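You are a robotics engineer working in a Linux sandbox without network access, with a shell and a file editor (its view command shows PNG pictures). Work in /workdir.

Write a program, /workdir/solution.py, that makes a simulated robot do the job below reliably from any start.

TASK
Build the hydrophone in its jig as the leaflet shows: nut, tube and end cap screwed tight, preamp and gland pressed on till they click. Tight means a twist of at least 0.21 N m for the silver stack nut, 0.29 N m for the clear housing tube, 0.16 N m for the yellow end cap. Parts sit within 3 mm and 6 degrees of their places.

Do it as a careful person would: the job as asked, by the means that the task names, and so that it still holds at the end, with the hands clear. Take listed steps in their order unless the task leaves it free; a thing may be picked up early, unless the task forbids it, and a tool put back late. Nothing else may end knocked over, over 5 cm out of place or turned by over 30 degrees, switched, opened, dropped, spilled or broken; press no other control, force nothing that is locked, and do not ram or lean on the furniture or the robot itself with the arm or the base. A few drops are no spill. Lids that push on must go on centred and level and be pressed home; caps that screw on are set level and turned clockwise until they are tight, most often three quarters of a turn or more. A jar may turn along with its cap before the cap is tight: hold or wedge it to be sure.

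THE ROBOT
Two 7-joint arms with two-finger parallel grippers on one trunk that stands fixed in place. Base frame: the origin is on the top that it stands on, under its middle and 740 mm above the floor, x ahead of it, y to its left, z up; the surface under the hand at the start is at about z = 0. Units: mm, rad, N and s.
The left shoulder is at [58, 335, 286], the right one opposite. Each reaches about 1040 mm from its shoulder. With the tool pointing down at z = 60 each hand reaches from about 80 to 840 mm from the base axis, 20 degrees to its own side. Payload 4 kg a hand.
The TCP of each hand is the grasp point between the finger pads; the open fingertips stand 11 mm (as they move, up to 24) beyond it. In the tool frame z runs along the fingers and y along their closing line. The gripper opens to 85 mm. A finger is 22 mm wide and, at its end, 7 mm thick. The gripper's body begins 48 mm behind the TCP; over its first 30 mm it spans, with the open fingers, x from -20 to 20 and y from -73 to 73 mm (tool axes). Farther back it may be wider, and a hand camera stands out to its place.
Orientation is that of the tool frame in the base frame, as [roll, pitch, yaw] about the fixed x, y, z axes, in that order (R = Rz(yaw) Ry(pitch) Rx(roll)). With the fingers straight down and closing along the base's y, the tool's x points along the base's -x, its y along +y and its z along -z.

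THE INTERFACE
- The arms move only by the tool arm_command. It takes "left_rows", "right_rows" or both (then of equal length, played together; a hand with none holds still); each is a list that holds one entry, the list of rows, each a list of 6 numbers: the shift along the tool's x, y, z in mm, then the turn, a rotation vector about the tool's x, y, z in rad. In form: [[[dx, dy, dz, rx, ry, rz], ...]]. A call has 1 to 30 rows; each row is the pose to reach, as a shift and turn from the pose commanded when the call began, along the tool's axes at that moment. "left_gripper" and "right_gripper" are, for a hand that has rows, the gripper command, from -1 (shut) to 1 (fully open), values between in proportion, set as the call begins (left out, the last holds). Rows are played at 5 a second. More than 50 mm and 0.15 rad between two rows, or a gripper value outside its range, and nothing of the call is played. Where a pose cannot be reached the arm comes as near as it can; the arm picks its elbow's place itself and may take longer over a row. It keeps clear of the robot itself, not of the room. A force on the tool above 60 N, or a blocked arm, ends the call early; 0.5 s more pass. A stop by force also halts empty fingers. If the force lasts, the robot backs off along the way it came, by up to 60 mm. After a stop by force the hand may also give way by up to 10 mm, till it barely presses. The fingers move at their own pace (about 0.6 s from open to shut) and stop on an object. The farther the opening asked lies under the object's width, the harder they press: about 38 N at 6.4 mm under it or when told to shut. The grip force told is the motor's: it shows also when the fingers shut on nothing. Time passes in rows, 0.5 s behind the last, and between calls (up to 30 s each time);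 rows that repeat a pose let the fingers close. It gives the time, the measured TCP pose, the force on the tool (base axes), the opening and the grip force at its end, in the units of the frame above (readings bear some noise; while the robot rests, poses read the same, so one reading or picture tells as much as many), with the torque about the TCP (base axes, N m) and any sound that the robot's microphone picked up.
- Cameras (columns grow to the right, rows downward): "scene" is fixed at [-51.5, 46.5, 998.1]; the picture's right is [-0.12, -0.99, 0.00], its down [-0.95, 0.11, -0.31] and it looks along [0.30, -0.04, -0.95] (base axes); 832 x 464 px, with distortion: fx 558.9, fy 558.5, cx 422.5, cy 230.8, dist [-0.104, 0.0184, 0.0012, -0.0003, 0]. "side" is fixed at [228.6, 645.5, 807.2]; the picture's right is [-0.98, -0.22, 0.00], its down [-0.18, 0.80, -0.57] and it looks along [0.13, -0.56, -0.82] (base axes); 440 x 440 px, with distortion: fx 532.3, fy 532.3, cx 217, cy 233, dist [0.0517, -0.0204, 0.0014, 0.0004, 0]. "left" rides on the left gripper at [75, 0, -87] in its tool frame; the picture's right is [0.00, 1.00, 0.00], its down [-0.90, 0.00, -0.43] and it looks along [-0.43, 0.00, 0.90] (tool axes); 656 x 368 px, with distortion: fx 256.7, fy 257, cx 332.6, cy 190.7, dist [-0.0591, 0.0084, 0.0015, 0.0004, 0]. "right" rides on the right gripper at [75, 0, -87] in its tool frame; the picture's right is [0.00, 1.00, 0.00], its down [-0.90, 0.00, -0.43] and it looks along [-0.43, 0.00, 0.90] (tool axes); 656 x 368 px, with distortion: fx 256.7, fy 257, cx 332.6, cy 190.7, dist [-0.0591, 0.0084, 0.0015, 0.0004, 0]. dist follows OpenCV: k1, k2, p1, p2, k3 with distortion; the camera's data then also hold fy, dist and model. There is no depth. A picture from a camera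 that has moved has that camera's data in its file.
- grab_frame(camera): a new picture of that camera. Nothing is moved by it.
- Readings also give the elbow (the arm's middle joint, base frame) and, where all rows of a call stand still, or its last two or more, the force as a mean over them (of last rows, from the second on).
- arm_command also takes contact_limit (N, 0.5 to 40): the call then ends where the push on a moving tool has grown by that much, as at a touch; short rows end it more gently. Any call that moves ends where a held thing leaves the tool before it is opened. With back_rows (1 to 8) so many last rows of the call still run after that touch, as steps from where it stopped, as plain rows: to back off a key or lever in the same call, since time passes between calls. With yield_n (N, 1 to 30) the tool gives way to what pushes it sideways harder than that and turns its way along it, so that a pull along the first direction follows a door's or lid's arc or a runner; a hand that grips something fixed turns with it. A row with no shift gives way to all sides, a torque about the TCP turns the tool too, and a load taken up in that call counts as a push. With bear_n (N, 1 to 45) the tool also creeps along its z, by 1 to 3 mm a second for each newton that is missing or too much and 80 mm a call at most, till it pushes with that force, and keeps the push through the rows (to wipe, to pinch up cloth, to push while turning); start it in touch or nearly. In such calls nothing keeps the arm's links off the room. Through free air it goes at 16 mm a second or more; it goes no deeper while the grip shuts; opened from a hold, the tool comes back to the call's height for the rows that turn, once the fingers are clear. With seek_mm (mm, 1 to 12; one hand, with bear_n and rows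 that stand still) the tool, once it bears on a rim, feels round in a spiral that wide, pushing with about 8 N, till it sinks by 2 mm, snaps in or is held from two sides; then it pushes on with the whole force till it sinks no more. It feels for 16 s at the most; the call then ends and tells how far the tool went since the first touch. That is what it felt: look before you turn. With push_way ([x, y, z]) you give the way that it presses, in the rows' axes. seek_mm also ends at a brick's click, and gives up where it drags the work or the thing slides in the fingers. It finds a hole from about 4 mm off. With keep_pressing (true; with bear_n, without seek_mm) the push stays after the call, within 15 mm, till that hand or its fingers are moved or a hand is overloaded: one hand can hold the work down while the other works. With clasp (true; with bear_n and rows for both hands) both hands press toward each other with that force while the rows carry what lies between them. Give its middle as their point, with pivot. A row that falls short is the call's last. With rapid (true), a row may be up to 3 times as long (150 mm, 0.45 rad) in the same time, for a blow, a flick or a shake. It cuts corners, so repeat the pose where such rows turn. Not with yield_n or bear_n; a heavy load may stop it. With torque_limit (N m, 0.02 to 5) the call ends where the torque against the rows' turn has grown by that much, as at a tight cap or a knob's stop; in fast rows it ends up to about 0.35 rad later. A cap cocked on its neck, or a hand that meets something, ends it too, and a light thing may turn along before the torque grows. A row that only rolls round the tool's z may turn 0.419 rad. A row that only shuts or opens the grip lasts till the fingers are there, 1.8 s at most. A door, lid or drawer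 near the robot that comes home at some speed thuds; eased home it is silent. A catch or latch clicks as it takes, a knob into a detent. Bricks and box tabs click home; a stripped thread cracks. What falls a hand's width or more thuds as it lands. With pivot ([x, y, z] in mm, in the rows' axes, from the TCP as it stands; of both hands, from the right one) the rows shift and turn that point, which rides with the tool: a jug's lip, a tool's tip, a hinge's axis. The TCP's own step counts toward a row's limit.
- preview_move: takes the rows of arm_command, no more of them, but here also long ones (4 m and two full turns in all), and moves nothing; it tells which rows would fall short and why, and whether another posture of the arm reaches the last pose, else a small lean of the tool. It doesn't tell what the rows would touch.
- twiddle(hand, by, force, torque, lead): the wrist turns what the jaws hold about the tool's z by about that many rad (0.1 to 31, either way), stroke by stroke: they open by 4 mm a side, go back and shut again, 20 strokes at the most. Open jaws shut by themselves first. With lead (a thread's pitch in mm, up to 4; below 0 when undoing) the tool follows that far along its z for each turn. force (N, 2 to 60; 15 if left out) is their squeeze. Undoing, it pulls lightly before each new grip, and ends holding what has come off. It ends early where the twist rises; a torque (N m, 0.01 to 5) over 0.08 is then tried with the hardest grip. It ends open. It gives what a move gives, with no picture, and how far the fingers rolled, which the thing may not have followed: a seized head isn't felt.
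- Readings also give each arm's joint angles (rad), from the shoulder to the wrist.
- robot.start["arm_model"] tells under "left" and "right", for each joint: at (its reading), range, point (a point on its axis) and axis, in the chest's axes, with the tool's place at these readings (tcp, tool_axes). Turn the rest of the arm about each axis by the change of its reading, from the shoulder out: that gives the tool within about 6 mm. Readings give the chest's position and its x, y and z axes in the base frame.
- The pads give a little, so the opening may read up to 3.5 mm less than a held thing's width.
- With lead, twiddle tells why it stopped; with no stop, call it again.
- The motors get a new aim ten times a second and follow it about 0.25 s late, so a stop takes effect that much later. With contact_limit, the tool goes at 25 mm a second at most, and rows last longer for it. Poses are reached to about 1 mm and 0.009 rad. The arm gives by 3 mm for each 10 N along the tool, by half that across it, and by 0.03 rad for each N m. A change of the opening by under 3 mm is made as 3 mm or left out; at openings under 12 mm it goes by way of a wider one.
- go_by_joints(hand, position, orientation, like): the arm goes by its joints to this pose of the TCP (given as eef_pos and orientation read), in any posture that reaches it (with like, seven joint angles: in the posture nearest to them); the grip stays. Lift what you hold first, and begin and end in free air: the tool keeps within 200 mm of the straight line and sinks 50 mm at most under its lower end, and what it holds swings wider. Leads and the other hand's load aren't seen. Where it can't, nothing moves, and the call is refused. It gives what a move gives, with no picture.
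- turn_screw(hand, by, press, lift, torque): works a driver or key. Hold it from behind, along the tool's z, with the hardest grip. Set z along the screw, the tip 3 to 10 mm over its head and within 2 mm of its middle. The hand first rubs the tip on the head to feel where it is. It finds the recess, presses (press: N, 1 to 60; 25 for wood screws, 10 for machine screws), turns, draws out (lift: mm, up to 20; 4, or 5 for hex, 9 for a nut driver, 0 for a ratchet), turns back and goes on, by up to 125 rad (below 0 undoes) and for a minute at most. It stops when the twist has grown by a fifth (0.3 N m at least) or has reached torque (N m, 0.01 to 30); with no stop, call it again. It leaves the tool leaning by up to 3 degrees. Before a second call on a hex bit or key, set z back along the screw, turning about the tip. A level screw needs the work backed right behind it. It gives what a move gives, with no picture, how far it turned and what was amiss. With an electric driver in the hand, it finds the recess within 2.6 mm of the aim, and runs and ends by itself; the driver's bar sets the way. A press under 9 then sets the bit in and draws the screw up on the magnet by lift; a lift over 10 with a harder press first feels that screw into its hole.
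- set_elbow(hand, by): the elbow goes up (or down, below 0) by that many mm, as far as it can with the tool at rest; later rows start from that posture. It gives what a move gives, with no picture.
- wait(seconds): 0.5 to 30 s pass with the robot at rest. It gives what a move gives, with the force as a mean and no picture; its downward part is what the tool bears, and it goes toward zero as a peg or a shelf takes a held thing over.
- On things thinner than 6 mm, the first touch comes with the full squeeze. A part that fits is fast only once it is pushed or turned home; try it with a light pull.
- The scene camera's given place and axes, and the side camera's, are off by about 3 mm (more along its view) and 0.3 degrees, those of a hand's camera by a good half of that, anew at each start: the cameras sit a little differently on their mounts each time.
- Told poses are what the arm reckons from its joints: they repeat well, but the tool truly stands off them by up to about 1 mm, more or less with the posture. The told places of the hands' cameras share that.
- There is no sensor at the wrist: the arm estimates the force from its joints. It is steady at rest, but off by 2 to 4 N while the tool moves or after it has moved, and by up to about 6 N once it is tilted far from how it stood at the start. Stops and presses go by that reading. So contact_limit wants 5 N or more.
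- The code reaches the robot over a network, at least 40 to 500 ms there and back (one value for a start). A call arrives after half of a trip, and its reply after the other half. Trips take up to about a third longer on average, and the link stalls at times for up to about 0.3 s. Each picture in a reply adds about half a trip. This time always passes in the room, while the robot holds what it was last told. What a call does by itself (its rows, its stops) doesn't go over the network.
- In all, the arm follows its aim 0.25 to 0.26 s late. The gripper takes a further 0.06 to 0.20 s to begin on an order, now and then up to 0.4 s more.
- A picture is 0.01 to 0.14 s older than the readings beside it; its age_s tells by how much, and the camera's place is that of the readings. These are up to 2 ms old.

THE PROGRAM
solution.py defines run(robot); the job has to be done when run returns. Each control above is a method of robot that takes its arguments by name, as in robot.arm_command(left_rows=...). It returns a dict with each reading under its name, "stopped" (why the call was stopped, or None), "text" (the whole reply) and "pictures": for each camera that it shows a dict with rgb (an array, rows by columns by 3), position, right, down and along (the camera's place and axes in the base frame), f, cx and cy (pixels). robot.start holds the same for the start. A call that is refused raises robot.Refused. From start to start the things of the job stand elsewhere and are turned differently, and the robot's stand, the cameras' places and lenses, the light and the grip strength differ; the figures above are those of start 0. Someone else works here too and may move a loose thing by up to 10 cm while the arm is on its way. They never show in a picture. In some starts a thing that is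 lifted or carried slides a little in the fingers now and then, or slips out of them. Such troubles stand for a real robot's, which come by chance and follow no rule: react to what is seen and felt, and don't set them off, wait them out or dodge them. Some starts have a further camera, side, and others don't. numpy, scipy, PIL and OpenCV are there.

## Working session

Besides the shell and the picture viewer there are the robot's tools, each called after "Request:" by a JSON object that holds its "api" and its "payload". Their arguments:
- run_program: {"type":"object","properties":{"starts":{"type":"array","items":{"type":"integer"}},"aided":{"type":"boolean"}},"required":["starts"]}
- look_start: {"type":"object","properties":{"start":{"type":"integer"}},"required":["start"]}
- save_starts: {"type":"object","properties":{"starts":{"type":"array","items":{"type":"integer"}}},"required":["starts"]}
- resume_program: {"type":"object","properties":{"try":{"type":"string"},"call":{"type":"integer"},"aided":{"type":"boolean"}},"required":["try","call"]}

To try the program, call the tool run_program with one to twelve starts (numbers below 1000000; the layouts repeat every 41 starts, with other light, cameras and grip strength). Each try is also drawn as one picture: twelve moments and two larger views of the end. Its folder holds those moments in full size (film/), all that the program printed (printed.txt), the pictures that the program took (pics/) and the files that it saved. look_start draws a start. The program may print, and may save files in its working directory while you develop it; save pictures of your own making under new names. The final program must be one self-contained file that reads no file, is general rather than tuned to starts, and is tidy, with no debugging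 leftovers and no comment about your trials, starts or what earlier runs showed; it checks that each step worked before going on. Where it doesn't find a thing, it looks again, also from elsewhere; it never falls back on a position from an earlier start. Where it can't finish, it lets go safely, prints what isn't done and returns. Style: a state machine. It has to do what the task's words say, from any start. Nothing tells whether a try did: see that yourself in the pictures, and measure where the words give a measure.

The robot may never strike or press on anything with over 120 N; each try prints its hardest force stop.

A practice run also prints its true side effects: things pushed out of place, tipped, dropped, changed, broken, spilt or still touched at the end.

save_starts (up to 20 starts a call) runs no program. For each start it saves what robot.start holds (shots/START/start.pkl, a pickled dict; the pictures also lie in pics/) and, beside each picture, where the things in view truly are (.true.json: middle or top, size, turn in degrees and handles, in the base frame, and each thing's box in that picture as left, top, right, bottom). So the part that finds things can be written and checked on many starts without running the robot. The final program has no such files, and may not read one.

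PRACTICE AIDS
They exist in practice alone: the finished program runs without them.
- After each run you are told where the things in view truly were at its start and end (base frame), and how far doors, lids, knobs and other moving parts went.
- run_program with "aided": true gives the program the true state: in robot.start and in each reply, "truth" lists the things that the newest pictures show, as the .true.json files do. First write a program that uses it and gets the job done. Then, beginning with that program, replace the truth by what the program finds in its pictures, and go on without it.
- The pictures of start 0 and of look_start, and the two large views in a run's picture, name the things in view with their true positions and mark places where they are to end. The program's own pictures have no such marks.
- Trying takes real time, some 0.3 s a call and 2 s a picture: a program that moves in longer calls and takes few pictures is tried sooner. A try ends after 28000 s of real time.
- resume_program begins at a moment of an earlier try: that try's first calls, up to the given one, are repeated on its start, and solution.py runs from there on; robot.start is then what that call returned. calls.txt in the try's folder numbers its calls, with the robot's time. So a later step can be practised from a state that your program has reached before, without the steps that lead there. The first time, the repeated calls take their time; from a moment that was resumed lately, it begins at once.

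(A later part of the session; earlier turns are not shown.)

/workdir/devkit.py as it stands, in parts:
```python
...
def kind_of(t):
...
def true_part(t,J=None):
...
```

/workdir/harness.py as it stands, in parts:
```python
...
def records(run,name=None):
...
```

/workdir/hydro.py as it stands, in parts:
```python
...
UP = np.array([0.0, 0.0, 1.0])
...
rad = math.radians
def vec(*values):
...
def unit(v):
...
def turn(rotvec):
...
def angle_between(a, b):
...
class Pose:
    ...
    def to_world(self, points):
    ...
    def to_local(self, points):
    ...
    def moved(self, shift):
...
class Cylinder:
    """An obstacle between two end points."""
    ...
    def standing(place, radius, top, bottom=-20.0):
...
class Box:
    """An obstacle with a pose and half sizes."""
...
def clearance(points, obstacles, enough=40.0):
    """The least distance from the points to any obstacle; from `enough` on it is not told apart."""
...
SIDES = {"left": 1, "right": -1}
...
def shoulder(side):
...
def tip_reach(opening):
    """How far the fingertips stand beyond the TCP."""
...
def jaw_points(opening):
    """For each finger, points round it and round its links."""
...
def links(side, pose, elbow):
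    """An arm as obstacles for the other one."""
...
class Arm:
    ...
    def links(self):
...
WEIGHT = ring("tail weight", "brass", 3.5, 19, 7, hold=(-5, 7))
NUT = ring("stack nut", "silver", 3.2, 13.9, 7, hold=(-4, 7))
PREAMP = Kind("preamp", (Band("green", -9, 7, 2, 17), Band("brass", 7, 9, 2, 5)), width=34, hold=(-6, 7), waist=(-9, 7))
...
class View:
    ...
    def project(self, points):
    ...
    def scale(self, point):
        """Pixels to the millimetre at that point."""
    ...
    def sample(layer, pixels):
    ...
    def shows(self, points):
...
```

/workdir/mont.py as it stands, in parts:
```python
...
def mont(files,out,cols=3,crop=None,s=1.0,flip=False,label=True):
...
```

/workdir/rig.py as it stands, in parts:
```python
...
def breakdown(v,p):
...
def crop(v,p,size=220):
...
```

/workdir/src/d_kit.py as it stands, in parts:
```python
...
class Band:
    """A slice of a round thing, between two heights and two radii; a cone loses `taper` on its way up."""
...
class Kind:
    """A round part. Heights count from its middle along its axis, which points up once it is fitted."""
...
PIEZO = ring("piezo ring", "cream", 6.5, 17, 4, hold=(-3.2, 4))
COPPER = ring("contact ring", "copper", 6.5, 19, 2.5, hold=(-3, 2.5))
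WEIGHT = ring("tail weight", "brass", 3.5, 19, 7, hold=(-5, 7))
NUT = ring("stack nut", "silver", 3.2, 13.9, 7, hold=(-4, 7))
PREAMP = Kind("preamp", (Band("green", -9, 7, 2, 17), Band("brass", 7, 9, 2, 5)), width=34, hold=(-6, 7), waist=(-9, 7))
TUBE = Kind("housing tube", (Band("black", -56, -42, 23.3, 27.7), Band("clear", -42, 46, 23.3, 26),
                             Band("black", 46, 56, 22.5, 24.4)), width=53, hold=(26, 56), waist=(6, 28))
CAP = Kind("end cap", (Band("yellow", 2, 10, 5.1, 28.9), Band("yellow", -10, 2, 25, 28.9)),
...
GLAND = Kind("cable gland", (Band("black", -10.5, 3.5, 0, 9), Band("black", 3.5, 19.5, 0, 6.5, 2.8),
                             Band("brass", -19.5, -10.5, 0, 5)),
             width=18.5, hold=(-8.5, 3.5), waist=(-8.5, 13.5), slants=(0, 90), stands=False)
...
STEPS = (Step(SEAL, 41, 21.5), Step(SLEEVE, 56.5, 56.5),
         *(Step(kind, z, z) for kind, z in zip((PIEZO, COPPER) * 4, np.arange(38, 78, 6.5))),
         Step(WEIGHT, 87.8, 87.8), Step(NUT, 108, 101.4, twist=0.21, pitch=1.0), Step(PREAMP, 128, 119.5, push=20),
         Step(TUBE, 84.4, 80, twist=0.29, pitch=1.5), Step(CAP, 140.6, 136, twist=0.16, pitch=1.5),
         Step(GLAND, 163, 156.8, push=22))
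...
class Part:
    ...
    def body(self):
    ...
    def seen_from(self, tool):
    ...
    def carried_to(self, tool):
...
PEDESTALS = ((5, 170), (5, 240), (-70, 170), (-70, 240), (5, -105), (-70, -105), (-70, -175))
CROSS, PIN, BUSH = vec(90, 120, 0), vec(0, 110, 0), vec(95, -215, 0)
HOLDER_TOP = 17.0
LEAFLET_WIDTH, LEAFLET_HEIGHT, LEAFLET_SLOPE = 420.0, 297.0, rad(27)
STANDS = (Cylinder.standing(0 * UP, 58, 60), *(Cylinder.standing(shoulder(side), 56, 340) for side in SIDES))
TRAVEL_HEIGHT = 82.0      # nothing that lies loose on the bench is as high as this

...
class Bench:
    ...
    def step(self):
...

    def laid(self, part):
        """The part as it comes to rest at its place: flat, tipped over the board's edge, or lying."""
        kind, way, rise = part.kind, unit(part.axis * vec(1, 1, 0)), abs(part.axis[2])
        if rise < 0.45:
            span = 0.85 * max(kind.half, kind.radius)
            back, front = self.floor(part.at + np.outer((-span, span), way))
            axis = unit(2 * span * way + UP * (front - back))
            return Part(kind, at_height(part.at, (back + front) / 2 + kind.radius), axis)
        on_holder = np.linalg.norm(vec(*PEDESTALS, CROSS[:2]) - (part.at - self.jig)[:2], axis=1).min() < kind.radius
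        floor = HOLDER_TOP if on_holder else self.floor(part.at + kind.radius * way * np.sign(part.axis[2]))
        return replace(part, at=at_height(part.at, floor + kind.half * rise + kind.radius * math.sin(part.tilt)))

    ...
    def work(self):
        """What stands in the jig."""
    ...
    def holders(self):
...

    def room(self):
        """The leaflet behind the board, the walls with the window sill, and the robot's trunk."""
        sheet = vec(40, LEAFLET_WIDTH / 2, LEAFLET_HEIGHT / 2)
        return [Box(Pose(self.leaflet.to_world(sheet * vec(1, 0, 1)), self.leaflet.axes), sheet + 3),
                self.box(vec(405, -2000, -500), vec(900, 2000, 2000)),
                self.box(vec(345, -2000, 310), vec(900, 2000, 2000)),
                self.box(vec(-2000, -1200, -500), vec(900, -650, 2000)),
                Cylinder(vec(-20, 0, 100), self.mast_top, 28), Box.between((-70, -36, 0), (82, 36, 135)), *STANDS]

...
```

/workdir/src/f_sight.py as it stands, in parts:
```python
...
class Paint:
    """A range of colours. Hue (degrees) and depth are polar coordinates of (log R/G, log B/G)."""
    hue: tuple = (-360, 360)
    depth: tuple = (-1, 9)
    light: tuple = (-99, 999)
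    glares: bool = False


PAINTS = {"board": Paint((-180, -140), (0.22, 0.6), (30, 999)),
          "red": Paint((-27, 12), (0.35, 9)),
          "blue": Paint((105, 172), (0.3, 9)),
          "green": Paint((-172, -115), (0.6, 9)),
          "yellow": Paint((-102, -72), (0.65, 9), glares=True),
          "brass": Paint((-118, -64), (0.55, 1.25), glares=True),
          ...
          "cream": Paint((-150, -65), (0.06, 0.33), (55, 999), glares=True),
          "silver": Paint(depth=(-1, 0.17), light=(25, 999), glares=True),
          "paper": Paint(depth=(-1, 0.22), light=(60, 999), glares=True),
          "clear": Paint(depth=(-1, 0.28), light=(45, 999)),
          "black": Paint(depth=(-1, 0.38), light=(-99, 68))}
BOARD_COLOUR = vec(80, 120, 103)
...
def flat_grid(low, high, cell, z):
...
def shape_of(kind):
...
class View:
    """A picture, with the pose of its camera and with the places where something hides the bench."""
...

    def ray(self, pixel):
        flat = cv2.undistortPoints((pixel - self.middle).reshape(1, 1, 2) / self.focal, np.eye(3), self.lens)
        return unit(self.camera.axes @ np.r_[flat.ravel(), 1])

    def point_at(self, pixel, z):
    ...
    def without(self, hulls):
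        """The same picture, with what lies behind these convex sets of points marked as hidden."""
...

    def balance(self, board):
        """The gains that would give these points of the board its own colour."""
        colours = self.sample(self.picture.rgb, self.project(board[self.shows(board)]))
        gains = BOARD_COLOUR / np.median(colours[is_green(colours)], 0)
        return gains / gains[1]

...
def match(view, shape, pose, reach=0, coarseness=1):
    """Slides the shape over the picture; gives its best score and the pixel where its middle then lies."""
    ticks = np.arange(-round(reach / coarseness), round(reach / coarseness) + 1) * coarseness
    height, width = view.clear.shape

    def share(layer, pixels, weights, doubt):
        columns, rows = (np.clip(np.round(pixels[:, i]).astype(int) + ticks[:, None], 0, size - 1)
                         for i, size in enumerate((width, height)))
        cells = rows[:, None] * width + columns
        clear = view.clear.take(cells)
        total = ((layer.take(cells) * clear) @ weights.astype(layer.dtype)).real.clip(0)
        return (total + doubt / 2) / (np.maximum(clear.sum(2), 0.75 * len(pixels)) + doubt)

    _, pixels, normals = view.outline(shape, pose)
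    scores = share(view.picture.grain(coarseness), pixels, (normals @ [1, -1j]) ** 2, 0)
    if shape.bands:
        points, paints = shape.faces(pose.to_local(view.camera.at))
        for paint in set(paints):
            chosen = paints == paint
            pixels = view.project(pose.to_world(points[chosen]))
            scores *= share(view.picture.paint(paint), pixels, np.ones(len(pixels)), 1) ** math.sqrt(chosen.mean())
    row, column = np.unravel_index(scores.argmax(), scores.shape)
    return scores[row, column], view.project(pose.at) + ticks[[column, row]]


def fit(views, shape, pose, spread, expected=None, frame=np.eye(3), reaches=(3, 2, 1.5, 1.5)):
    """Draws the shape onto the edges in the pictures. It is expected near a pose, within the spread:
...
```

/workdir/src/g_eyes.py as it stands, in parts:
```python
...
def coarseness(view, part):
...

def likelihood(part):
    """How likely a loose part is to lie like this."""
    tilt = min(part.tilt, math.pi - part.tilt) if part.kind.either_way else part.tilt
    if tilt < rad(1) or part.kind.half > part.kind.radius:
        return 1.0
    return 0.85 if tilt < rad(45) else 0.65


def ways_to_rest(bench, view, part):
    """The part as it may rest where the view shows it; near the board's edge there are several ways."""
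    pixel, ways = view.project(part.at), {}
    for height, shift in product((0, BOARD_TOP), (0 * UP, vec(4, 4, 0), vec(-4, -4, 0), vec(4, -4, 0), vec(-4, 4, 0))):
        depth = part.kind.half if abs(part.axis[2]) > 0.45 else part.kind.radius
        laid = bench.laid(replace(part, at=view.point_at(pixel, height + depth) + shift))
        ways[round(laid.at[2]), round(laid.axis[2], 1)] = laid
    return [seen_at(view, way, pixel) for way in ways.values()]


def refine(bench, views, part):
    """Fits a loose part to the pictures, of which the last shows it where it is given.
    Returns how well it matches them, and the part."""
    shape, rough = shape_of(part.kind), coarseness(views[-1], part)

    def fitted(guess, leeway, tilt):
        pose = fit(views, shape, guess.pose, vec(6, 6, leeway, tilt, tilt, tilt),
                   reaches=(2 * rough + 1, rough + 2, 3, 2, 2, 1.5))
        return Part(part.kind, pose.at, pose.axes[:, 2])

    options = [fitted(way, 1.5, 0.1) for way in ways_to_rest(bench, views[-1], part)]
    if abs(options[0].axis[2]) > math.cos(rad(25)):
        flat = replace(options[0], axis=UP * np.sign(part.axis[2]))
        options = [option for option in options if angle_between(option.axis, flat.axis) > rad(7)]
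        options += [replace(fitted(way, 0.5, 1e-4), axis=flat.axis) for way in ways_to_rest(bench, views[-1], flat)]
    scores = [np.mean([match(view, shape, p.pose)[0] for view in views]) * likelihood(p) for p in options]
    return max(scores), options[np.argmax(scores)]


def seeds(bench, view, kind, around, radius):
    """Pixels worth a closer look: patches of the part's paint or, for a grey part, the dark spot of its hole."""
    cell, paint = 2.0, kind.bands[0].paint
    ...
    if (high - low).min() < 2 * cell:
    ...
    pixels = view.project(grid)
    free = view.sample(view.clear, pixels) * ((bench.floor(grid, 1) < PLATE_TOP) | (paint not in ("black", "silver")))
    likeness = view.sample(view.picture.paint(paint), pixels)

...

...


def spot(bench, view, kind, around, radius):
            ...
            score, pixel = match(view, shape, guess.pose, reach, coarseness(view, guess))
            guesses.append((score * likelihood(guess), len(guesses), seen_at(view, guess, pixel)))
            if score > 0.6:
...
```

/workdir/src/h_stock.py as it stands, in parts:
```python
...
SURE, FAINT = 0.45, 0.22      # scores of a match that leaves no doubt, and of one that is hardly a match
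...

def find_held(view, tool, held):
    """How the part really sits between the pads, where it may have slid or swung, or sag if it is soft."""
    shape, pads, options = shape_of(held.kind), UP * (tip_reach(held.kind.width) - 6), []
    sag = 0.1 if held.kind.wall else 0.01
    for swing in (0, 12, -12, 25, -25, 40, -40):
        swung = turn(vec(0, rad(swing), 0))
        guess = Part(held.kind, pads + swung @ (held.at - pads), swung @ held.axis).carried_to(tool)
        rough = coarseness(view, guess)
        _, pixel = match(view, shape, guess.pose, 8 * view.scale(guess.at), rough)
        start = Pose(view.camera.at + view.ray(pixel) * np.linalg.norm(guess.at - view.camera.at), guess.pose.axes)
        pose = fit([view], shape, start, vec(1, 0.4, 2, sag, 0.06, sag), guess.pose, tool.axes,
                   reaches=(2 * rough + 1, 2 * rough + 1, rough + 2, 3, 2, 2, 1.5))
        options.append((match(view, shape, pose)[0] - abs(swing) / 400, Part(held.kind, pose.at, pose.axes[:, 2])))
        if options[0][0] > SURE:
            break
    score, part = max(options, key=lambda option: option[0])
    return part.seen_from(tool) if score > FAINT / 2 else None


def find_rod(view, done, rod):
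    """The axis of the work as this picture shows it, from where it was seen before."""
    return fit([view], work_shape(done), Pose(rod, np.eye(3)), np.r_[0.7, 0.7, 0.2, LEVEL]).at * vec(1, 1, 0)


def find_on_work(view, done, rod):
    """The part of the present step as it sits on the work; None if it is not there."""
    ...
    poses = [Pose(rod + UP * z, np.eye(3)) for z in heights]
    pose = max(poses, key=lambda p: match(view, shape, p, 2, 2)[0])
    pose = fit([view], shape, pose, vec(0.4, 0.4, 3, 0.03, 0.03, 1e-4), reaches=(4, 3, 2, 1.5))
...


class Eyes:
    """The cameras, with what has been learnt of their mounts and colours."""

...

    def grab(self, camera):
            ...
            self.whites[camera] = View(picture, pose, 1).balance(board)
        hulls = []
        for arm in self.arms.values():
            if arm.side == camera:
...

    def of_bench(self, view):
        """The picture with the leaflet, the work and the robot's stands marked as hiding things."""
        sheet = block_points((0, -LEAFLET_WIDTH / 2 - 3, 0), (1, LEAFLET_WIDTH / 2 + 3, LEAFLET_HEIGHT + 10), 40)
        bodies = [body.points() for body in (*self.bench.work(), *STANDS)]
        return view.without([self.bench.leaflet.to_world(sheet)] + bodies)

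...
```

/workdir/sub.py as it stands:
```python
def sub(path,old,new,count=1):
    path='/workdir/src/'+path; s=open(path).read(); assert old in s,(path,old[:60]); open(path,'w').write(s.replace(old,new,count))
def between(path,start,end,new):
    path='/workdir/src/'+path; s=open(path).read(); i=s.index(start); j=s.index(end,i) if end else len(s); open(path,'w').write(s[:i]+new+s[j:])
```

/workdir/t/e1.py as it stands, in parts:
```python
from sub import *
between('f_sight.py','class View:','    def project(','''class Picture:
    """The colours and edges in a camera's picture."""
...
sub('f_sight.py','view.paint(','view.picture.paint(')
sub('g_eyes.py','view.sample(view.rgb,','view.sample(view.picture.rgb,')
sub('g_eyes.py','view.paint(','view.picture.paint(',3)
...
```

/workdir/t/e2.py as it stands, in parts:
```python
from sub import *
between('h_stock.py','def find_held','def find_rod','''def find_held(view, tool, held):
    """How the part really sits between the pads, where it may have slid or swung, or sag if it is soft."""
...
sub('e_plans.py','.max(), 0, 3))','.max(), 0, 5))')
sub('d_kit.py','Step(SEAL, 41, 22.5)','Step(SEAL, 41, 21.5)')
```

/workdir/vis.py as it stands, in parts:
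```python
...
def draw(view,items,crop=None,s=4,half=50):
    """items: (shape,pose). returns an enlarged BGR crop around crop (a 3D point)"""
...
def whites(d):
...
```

```bash
cd /workdir; export OMP_NUM_THREADS=1; cat > /tmp/p.py <<'E'
from sub import *
sub('d_kit.py','''TUBE = Kind("housing tube", (Band("black", -56, -42, 23.3, 27.7), Band("clear", -42, 46, 23.3, 26),
                             Band("black", 46, 56, 22.5, 24.4))''','''TUBE = Kind("housing tube", (Band("dark", -56, -42, 23.3, 27.7), Band("clear", -42, 46, 23.3, 26),
                             Band("dark", 46, 56, 22.5, 24.4))''')
sub('d_kit.py','Band("brass", -19.5, -10.5, 0, 5))','Band("pale brass", -19.5, -10.5, 0, 5))')
sub('d_kit.py','Band("brass", 7, 9, 2, 5))','Band("pale brass", 7, 9, 2, 5))')
sub('d_kit.py','''        on_holder = np.linalg.norm(vec(*PEDESTALS, CROSS[:2]) - (part.at - self.jig)[:2], axis=1).min() < kind.radius
        floor = HOLDER_TOP if on_holder else self.floor(part.at + kind.radius * way * np.sign(part.axis[2]))
''','''        lowest = part.at + kind.radius * way * np.sign(part.axis[2])
        floor = HOLDER_TOP if rise > 0.99 and self.is_on_holder(part) else self.floor(lowest)
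''')
sub('d_kit.py','''    def laid(self, part):''','''    def is_on_holder(self, part):
        beside = (part.at - self.jig)[:2]
        return np.linalg.norm(vec(*PEDESTALS) - beside, axis=1).min() < 6 or np.linalg.norm(CROSS[:2] - beside) < 12

    def props_up(self, part):
        """Whether there is something at the part's rim that it may lean on."""
        points = part.points()
        return not self.is_on_holder(part) and (np.ptp(self.floor(points)) > 0 or clearance(points, self.holders()) < 3)

    def laid(self, part):''')
sub('f_sight.py','''    glares: bool = False
''','''    glares: bool = False
    gain: float = 1.0       # makes up for the edges that do not show between dark faces
''')
sub('f_sight.py','''          "copper"''','''          "pale brass": Paint((-118, -60), (0.35, 1.3)),
          "copper"''')
sub('f_sight.py','"silver": Paint(depth=(-1, 0.17), light=(25, 999), glares=True)','"silver": Paint(depth=(-1, 0.14), light=(60, 999), glares=True)')
sub('f_sight.py','''"clear": Paint(depth=(-1, 0.28), light=(45, 999)),
          "black": Paint(depth=(-1, 0.38), light=(-99, 68))}''','''"clear": Paint(depth=(-1, 0.32), light=(66, 999)),
          "dark": Paint(depth=(-1, 0.3), light=(-99, 100), gain=1.3),
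          "black": Paint(depth=(-1, 0.35), light=(-99, 72), gain=1.4)}''')
sub('f_sight.py','''    if shape.bands:
        points, paints''','''    if shape.bands:
        scores *= PAINTS[shape.bands[0].paint].gain
        points, paints''')
sub('f_sight.py','''    def ray(self, pixel):
        flat = cv2.undistortPoints((pixel - self.middle).reshape(1, 1, 2) / self.focal, np.eye(3), self.lens)
        return unit(self.camera.axes @ np.r_[flat.ravel(), 1])
''','''    def ray(self, pixels):
        flat = cv2.undistortPoints((pixels - self.middle).reshape(-1, 1, 2) / self.focal, np.eye(3), self.lens)
        return unit(np.insert(flat.reshape(pixels.shape), 2, 1, -1) @ self.camera.axes.T)
''')
sub('f_sight.py','''    def balance(self, board):''','''    def without_limbs(self, limbs):
        """The same for long bodies, which may reach past the camera."""
        height, width = self.clear.shape
        rays = self.ray(flat_grid((1.5, 1.5), (width, height), 4, 0)[..., :2])
        free = np.ones(rays.shape[:2], np.float32)
        for limb in limbs:
            balls = np.linspace(limb.foot, limb.head, 24) - self.camera.at
            tangents = np.sqrt(np.maximum((balls ** 2).sum(1) - limb.radius ** 2, 0))
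            free *= ((rays @ balls.T <= tangents) | (tangents < limb.radius)).all(-1)
        view = copy(self)
        view.clear = self.clear * cv2.resize(free, (width, height), interpolation=cv2.INTER_NEAREST)
        return view

    def balance(self, board):''')
between('g_eyes.py','def likelihood(part):','def ways_to_rest','''def likelihood(bench, part):
    """How likely a loose part is to lie like this."""
    tilt = min(part.tilt, math.pi - part.tilt)
    if tilt < rad(1) or part.kind.half > part.kind.radius:
        return 1.0
    return 0.75 if tilt > rad(70) else 0.95 if bench.props_up(part) else 0.8


''')
sub('g_eyes.py','* likelihood(p) for','* likelihood(bench, p) for')
sub('g_eyes.py','score * likelihood(guess)','score * likelihood(bench, guess)')
sub('g_eyes.py','''(paint not in ("black", "silver"))''','''(PAINTS[paint].depth[0] > 0)''')
between('h_stock.py','def find_held(','def find_rod','''def find_held(view, tool, held):
    """How the part really sits between the pads, where it may have slid or swung, or sag if it is soft."""
    shape, pads = shape_of(held.kind), UP * (tip_reach(held.kind.width) - 6)
    rough, sag = coarseness(view, held.carried_to(tool)), 0.1 if held.kind.wall else 0.01

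    def sighting(swing, slide):
        swung = turn(vec(0, rad(swing), 0))
        guess = Part(held.kind, pads + swung @ (held.at - pads), swung @ held.axis).carried_to(tool)
        pose = fit([view], shape, guess.pose.moved(-UP * slide), vec(0.7, 0.3, 1.2, sag, 0.04, sag), frame=tool.axes,
                   reaches=(rough + 2, rough + 2, 3, 2, 2, 1.5))
        return match(view, shape, pose)[0], Part(held.kind, pose.at, pose.axes[:, 2]).seen_from(tool)

    score, part = sighting(0, 0)
    if score < SURE:
        rivals = (sighting(swing, slide) for swing in range(-40, 41, 8) for slide in (-3, 0, 4, 8))
        rival_score, rival = max(rivals, key=lambda option: option[0])
        if rival_score > max(score + 0.15, 0.35):
            return rival
    return part if score > FAINT / 2 else held


''')
between('h_stock.py','''    pose = max(poses, key=lambda p: match(view, shape, p, 2, 2)[0])''','class Eyes','''    poses = [max(poses, key=lambda p: match(view, shape, p, 2, 2)[0])]
    if step.kind.wall:
        poses += [Part(step.kind, rod + vec(0, 0, step.home + 7) + 2 * way, unit(UP + 0.28 * way)).pose
                  for way in map(heading, np.radians(range(0, 360, 30)))]
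    spread = vec(1.5, 1.5, 3, 0.08, 0.08, 1e-4) if step.kind.wall else vec(0.4, 0.4, 3, 0.03, 0.03, 1e-4)
    pose = max((fit([view], shape, p, spread, reaches=(4, 3, 2, 1.5)) for p in poses),
               key=lambda p: match(view, shape, p)[0])
    return Part(step.kind, pose.at, pose.axes[:, 2]) if match(view, shape, pose)[0] > FAINT else None


''')
between('h_stock.py','''        hulls = []
''','''    def of_bench''','''        view = View(picture, pose, self.whites.get(camera, 1))
        for arm in self.arms.values():
            if arm.side == camera:
                view = view.without(arm.pose.to_world(points) for points in jaw_points(arm.width))
            else:
                view = view.without_limbs(arm.links())
        return view

''')
sub('h_stock.py','''        bodies = [body.points() for body in (*self.bench.work(), *STANDS)]
        return view.without([self.bench.leaflet.to_world(sheet)] + bodies)''','''        bodies = [body.points() for body in self.bench.work()]
        return view.without([self.bench.leaflet.to_world(sheet)] + bodies).without_limbs(self.bench.trunk())''')
sub('d_kit.py','''    def room(self):''','''    def trunk(self):
        """The robot's stands, with the camera mast between its arms."""
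        return [Cylinder.standing(0 * UP, 58, 60), Cylinder(vec(-20, 0, 100), self.mast_top, 28),
                *(Cylinder.standing(shoulder(side), 56, 340) for side in SIDES)]

    def room(self):''')
sub('d_kit.py','''                Cylinder(vec(-20, 0, 100), self.mast_top, 28), Box.between((-70, -36, 0), (82, 36, 135)), *STANDS]''','''                Box.between((-70, -36, 0), (82, 36, 135)), *self.trunk()]''')
between('d_kit.py','STANDS = ','TRAVEL_HEIGHT','')
E
python /tmp/p.py 2>&1 || python - < /tmp/p.py; ./build.sh; cat > t/heldall.py <<'E'
from harness import *; import glob
n=0; E=[]; t0=time.time()
for run in [r[5:] for r in sorted(glob.glob('runs/'+os.environ.get('R','027')+'*'))]:
    for head,load in records(run,'find_held'):
        v,tool,held=load(); T=[t for t in head['truth'] if kind_of(t) is held.kind]
        if not T: continue
        r=find_held(v,tool,held); p=r.carried_to(tool)
        t=min(T,key=lambda t:np.linalg.norm(t['centre']-p.at)); e=(t['centre']-p.at)@tool.axes; n+=1
        a=t['tilt']-math.degrees(p.tilt); a=min(abs(a),abs(180-t['tilt']-math.degrees(p.tilt))) if p.kind.either_way else a
        s=match(v,shape_of(p.kind),p.pose)[0]; E.append(np.r_[e,a,s])
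        if np.linalg.norm(e)>2.6 or abs(a)>5 or s<.2: print(run[9:],head['n'],p.kind.name,e.round(1),round(a),f'{s:.2f}','unchanged' if r is held else '')
    for head,load in records(run,'find_on_work'):
        v,done,rod=load(); p=find_on_work(v,done,rod); st=STEPS[done]
        if p is None or abs(p.at[2]-st.home)>1.3 or p.tilt>rad(3): print('  work',run[9:],head['n'],st.kind.name,None if p is None else (round(p.at[2]-st.home,1),round(math.degrees(p.tilt))),[(t['centre'][2],t['tilt']) for t in head['truth'] if kind_of(t) is st.kind and np.linalg.norm(t['centre'][:2]-rod[:2])<20][-1:])
print(n,np.sqrt((np.array(E)**2).mean(0)).round(2),time.time()-t0)
E
python - < t/heldall.py
```

```text
  work 42 383 preamp (np.float64(-2.6), 0) [(118.0, 0)]
  work 42 394 preamp (np.float64(-2.2), 1) [(118.0, 1)]
  work 42 405 preamp (np.float64(-1.4), 1) [(118.0, 1)]
43 349 stack nut [ 5.9 -0.4 -5.4] 5 0.45 
  work 43 426 preamp (np.float64(-1.4), 1) [(118.0, 2)]
44 333 stack nut [ 0.1  0.1 -0.2] 1 0.16 
  work 44 282 piezo ring (np.float64(-1.7), 1) [(77.0, 0)]
  work 44 385 preamp (np.float64(-2.3), 1) [(118.0, 0)]
  work 44 396 preamp (np.float64(-2.9), 0) [(118.0, 0)]
  work 44 407 preamp (np.float64(-1.3), 1) [(118.0, 1)]
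45 624 cable gland [ 0.1 -0.1 -1.2] 2 0.20 
  work 45 384 tail weight (np.float64(-1.4), 0) [(87.0, 0)]
  work 45 464 preamp (np.float64(-1.6), 0) [(118.0, 1)]
  work 45 634 cable gland (np.float64(1.5), 1) [(158.0, 0)]
46 82 seal ring [ 0.1 -0.9  3.6] 12 0.05 unchanged
  work 46 121 seal ring (np.float64(7.4), 16) [(29.0, 16)]
47 674 cable gland [-0.1 -0.6  0.5] -14 0.43 
47 679 cable gland [-1.4 -0.4  2.3] 5 0.38 
47 705 cable gland [0.9 1.  1.1] 4 0.00 unchanged
47 736 cable gland [0.4 0.5 0.5] -14 0.43 
47 741 cable gland [-1.7 -0.7  2.3] 5 0.47 
47 767 cable gland [2.3 0.5 2.3] 1 0.00 unchanged
47 796 cable gland [-0.3  0.6  0.2] 2 0.00 unchanged
47 870 cable gland [ 1.4  0.1 -4.4] -22 0.42 
  work 47 402 preamp (np.float64(-2.2), 1) [(118.0, 0)]
  work 47 413 preamp None [(118.0, 1)]
  work 47 416 preamp (np.float64(-2.4), 1) [(118.0, 1)]
  work 47 427 preamp (np.float64(-2.3), 1) [(118.0, 1)]
48 335 stack nut [ 1.3 -0.  -1.2] 0 0.20 
  work 48 75 seal ring (np.float64(-1.5), 0) [(22.0, 0)]
  work 50 303 tail weight (np.float64(-1.5), 0) [(87.0, 0)]
  work 50 407 preamp (np.float64(-2.1), 0) [(118.0, 1)]
  work 50 418 preamp (np.float64(-2.1), 0) [(118.0, 1)]
  work 50 429 preamp (np.float64(-2.8), 1) [(118.0, 1)]
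  work 50 440 preamp (np.float64(-1.9), 1) [(118.0, 1)]
160 [0.78 0.46 0.94 2.77 0.43] 66.37842965126038
```

```bash
cd /workdir; export OMP_NUM_THREADS=1; cat > t/heldz.py <<'E'
from harness import *; from rig import *
ims=[]
for spec in os.environ['W'].split():
    run,n=spec.split(':'); run=run if '_' in run else os.environ.get('R','027')+'_start'+run
    for head,load in records(run,'find_held'):
        if head['n']!=int(n): continue
        v,tool,held=load(); r=find_held(v,tool,held)
        print(spec,'slant',round(math.degrees(angle_between(held.axis,-UP))),held.at.round(1),breakdown(v,held.carried_to(tool)),'->',(r.at-held.at).round(1),round(math.degrees(angle_between(r.axis,held.axis))))
        p=held.carried_to(tool); v.picture.rgb=255*(np.clip(v.picture.rgb,0,255)/255)**.6; ims.append(crop(v,p,260))
mont(ims,'v/a.png',6)
E
W="47:674 47:705 47:870 45:624 43:343 44:333 48:335 46:82 48:457 47:548" python - < t/heldz.py | cut -c1-200
```

```text
47:674 slant 90 [-2.4 -0.  15.6] edge 0.43 clear 0.75 black 0.46 (h152 d0.06 l103) pale brass 0.02 (h-79 d1.82 l145) -> [-0.6  0.2  0.2] 15
47:705 slant 90 [ 2.9  0.  16.4] edge 0.00 clear 0.00 black 0.46 (h-81 d0.08 l41) pale brass 0.96 (h-83 d1.10 l79) -> [0. 0. 0.] 0
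47:870 slant 90 [-8.5  0.  19.3] edge 0.41 clear 0.91 black 0.48 (h-76 d0.05 l36) pale brass 0.28 (h-79 d1.90 l145) -> [-2.   0.2  4.8] 23
45:624 slant 90 [ 2.3  0.  15.6] edge 0.34 clear 0.42 black 0.61 (h72 d0.10 l28) pale brass 0.99 (h-80 d1.06 l62) -> [-0.2  0.  -0.2] 1
43:343 slant 0 [ 0.   0.  18.9] edge 0.20 clear 0.69 silver 1.00 (h-148 d0.03 l102) -> [-0.2 -0.1  0.1] 1
44:333 slant 0 [ 0.1 -0.  19.2] edge 0.10 clear 0.71 silver 0.63 (h154 d0.06 l63) -> [0.3 0.1 0.6] 1
48:335 slant 0 [ 0.1 -0.  19.4] edge 0.19 clear 0.71 silver 0.70 (h-85 d0.05 l67) -> [0.2 0.1 0.7] 1
46:82 slant 38 [ 7.7 26.  18.7] edge 0.18 clear 0.66 red 0.25 (h-125 d0.41 l129) -> [0. 0. 0.] 0
48:457 slant 0 [ 0.3 -0.  46.4] edge 0.40 clear 0.82 dark 0.85 (h-84 d0.10 l41) clear 0.48 (h-155 d0.25 l84) -> [0.2 0.1 0.5] 0
47:548 slant 0 [ 0.2  0.  45.3] edge 0.46 clear 0.80 dark 0.95 (h27 d0.08 l43) clear 0.68 (h-159 d0.20 l110) -> [-0.4  0.2 -0.1] 0
```

View /workdir/v/a.png

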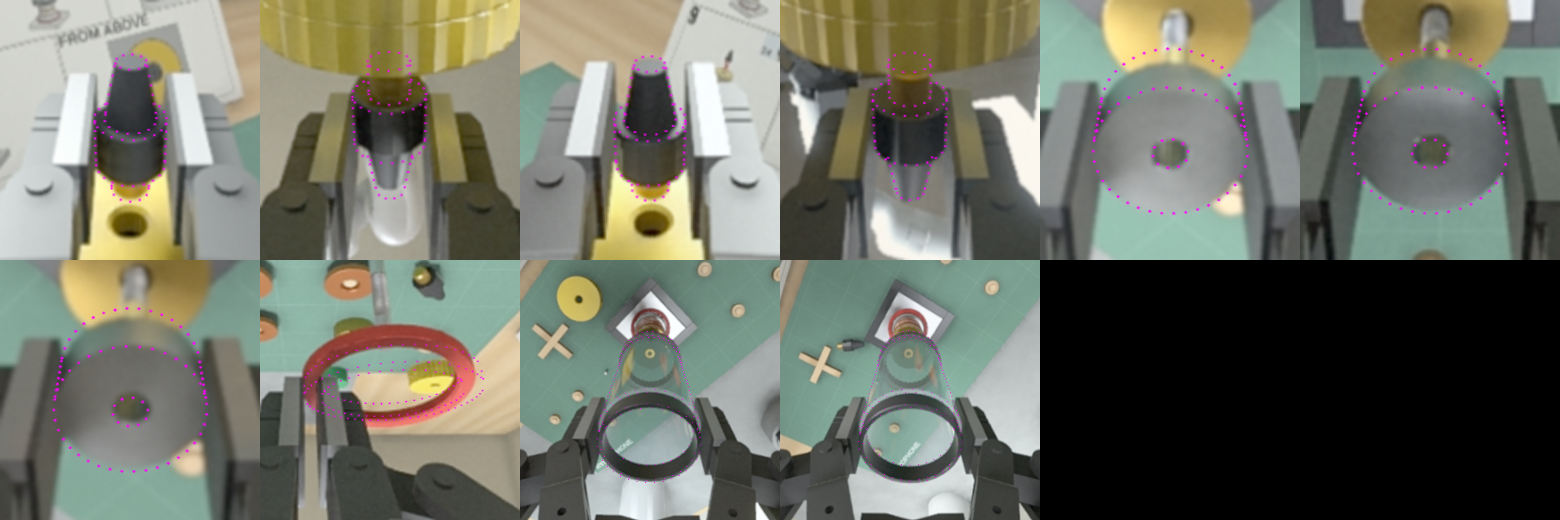

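```bash
cd /workdir; export OMP_NUM_THREADS=1; cat > /tmp/n.py <<'E'
from harness import *; from rig import *
ims=[]
for run in ('027_start45','027_start48','027_start42'):
    for head,load in records(run,'find_on_work'):
        if head['done'] in (9,10,11) and sum(1 for r,d,_ in ims if (r,d)==(run,head['done']))==0:
            v,done,rod=load(); v.picture.rgb=255*(np.clip(v.picture.rgb,0,255)/255)**.7
            ims.append((run,done,cv2.resize(draw(v,[],rod+UP*100,s=4,half=42),(300,300))))
mont([i[2] for i in ims if i[1]==10]+[i[2] for i in ims if i[1]==11][:2],'v/a.png',5)
E
python - < /tmp/n.py; ls v | tr '\n' ' '
```

```text
a.png a0.png a1.png b.png held.png sc0.png sc1.png sc2.png sc3.png sc4.png 
```

View /workdir/v/a.png

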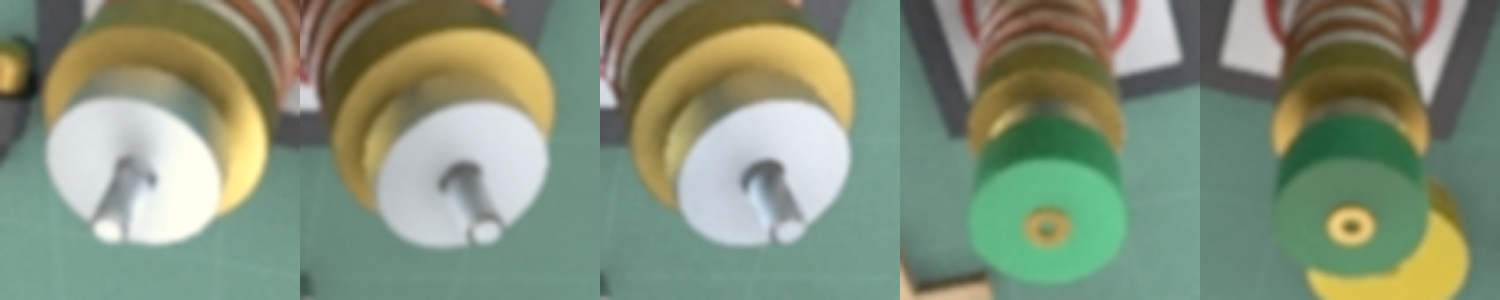

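```bash
cd /workdir; export OMP_NUM_THREADS=1; cat > /tmp/n.py <<'E'
from harness import *; from rig import *; import glob
best={NUT:[],WEIGHT:[],PREAMP:[]}
for run in [r[5:] for r in sorted(glob.glob('runs/027*'))]:
    for head,load in records(run):
        if head['done']>10 or head['name'] not in('find_held','find_on_work','find_again') or head['done'] not in (0,1,2,3): continue
        T=[t for t in head['truth'] if kind_of(t) in best]
        if not T: continue
        v=load()[0]
        for t in T:
            p=true_part(t)
            if not v.shows(p.points()).all() or t['tilt']>3: continue
            d=p.at-v.camera.at; el=math.degrees(math.asin(-unit(d)[2]))
            if el<42: best[p.kind].append((v.scale(p.at)*(60-el),el,crop(v,p,250),cv2.resize(draw(v,[],p.at,s=6,half=int(shape_of(p.kind).size*v.scale(p.at)*.7)+6),(250,250))))
ims=[]
for k,L in best.items():
    L.sort(key=lambda x:-x[0]); print(k.name,[round(x[1]) for x in L[:3]])
    for x in L[:3]: ims+=[x[3],x[2]]
mont(ims,'v/a.png',6)
E
python - < /tmp/n.py
```

```text
stack nut [21, 26, 26]
tail weight [18, 36, 26]
preamp [14, 23, 26]
```

View /workdir/v/a.png

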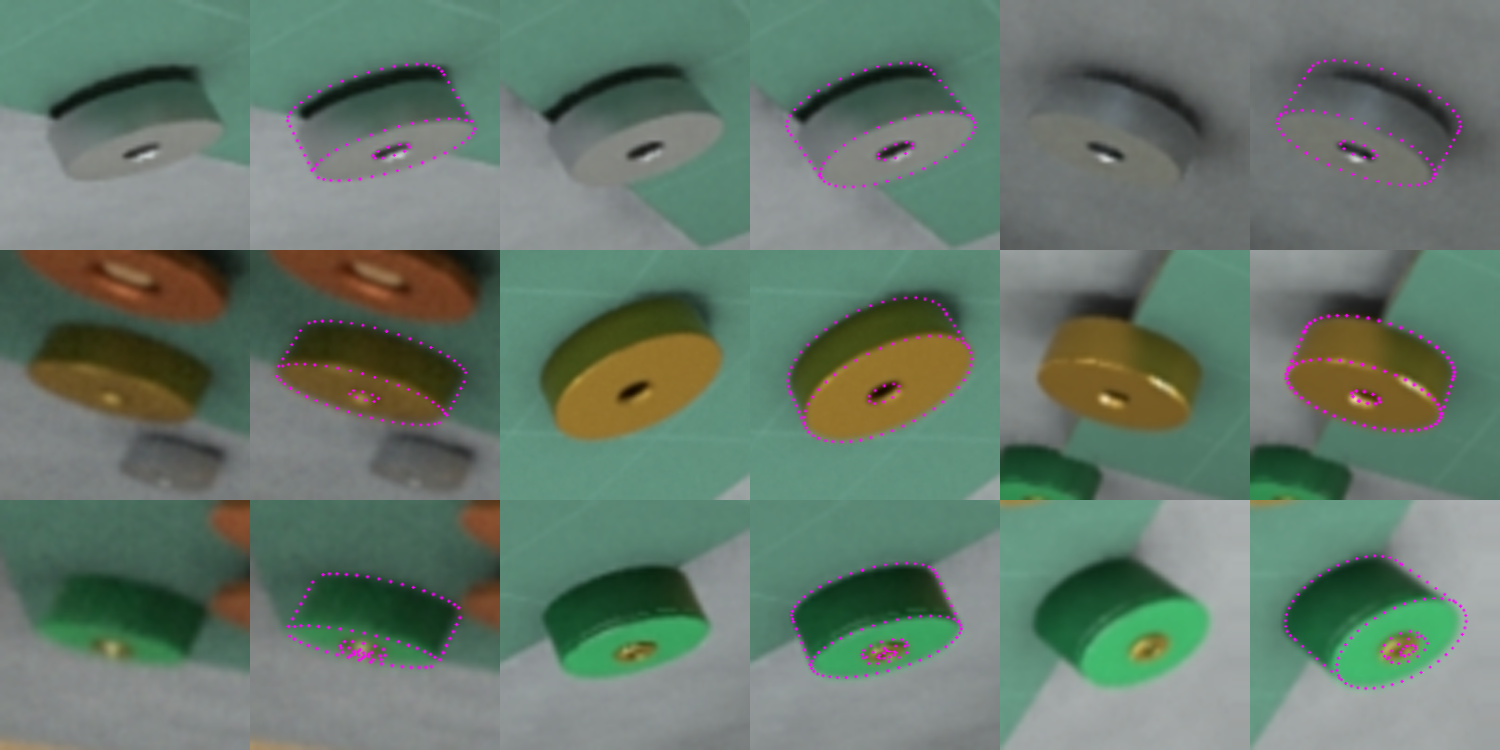

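```bash
cd /workdir; export OMP_NUM_THREADS=1; cat > /tmp/n.py <<'E'
from harness import *; from rig import *; import glob
acc=None
A,B=np.meshgrid(np.arange(210,-210,-.3),np.arange(297,0,-.3)); L=np.stack([0*A,A,B],-1); best=np.zeros(A.shape); out=np.zeros(A.shape+(3,),np.float32)
for run in ('027_start45','027_start48','027_start42','027_start50'):
    f=open(f'runs/{run}/states.pkl','rb'); [pickle.load(f) for _ in range(2)]; lf=pickle.load(f)['bench']['leaflet']; P=lf.to_world(L[::10,::10])
    for head,load in records(run):
        if head['name'] not in('find_on_work','find_again','find_rod'): continue
        v=load()[0]; d=v.camera.at-P; q=(v.shows(P)*np.abs(unit(d)@lf.axes[:,0])**.7/np.maximum(v.camera.to_local(P)[...,2],50)).astype(np.float32)
        for i in range(3):
          for j in range(3):
            sl=(slice(i*330,(i+1)*330),slice(j*467,(j+1)*467)); s=q[i*33:(i+1)*33,j*47:(j+1)*47]; s=s.mean()*((s>0).mean()>.9)
            if s>best[sl].max(): best[sl]=s; c=v.sample(v.picture.rgb,v.project(lf.to_world(L[sl]))); out[sl]=c/np.percentile(c,80)*220
cv2.imwrite('v/a.png',out.clip(0,255).astype(np.uint8)[:,:,::-1])
E
python - < /tmp/n.py
```

```text
(no output)
```

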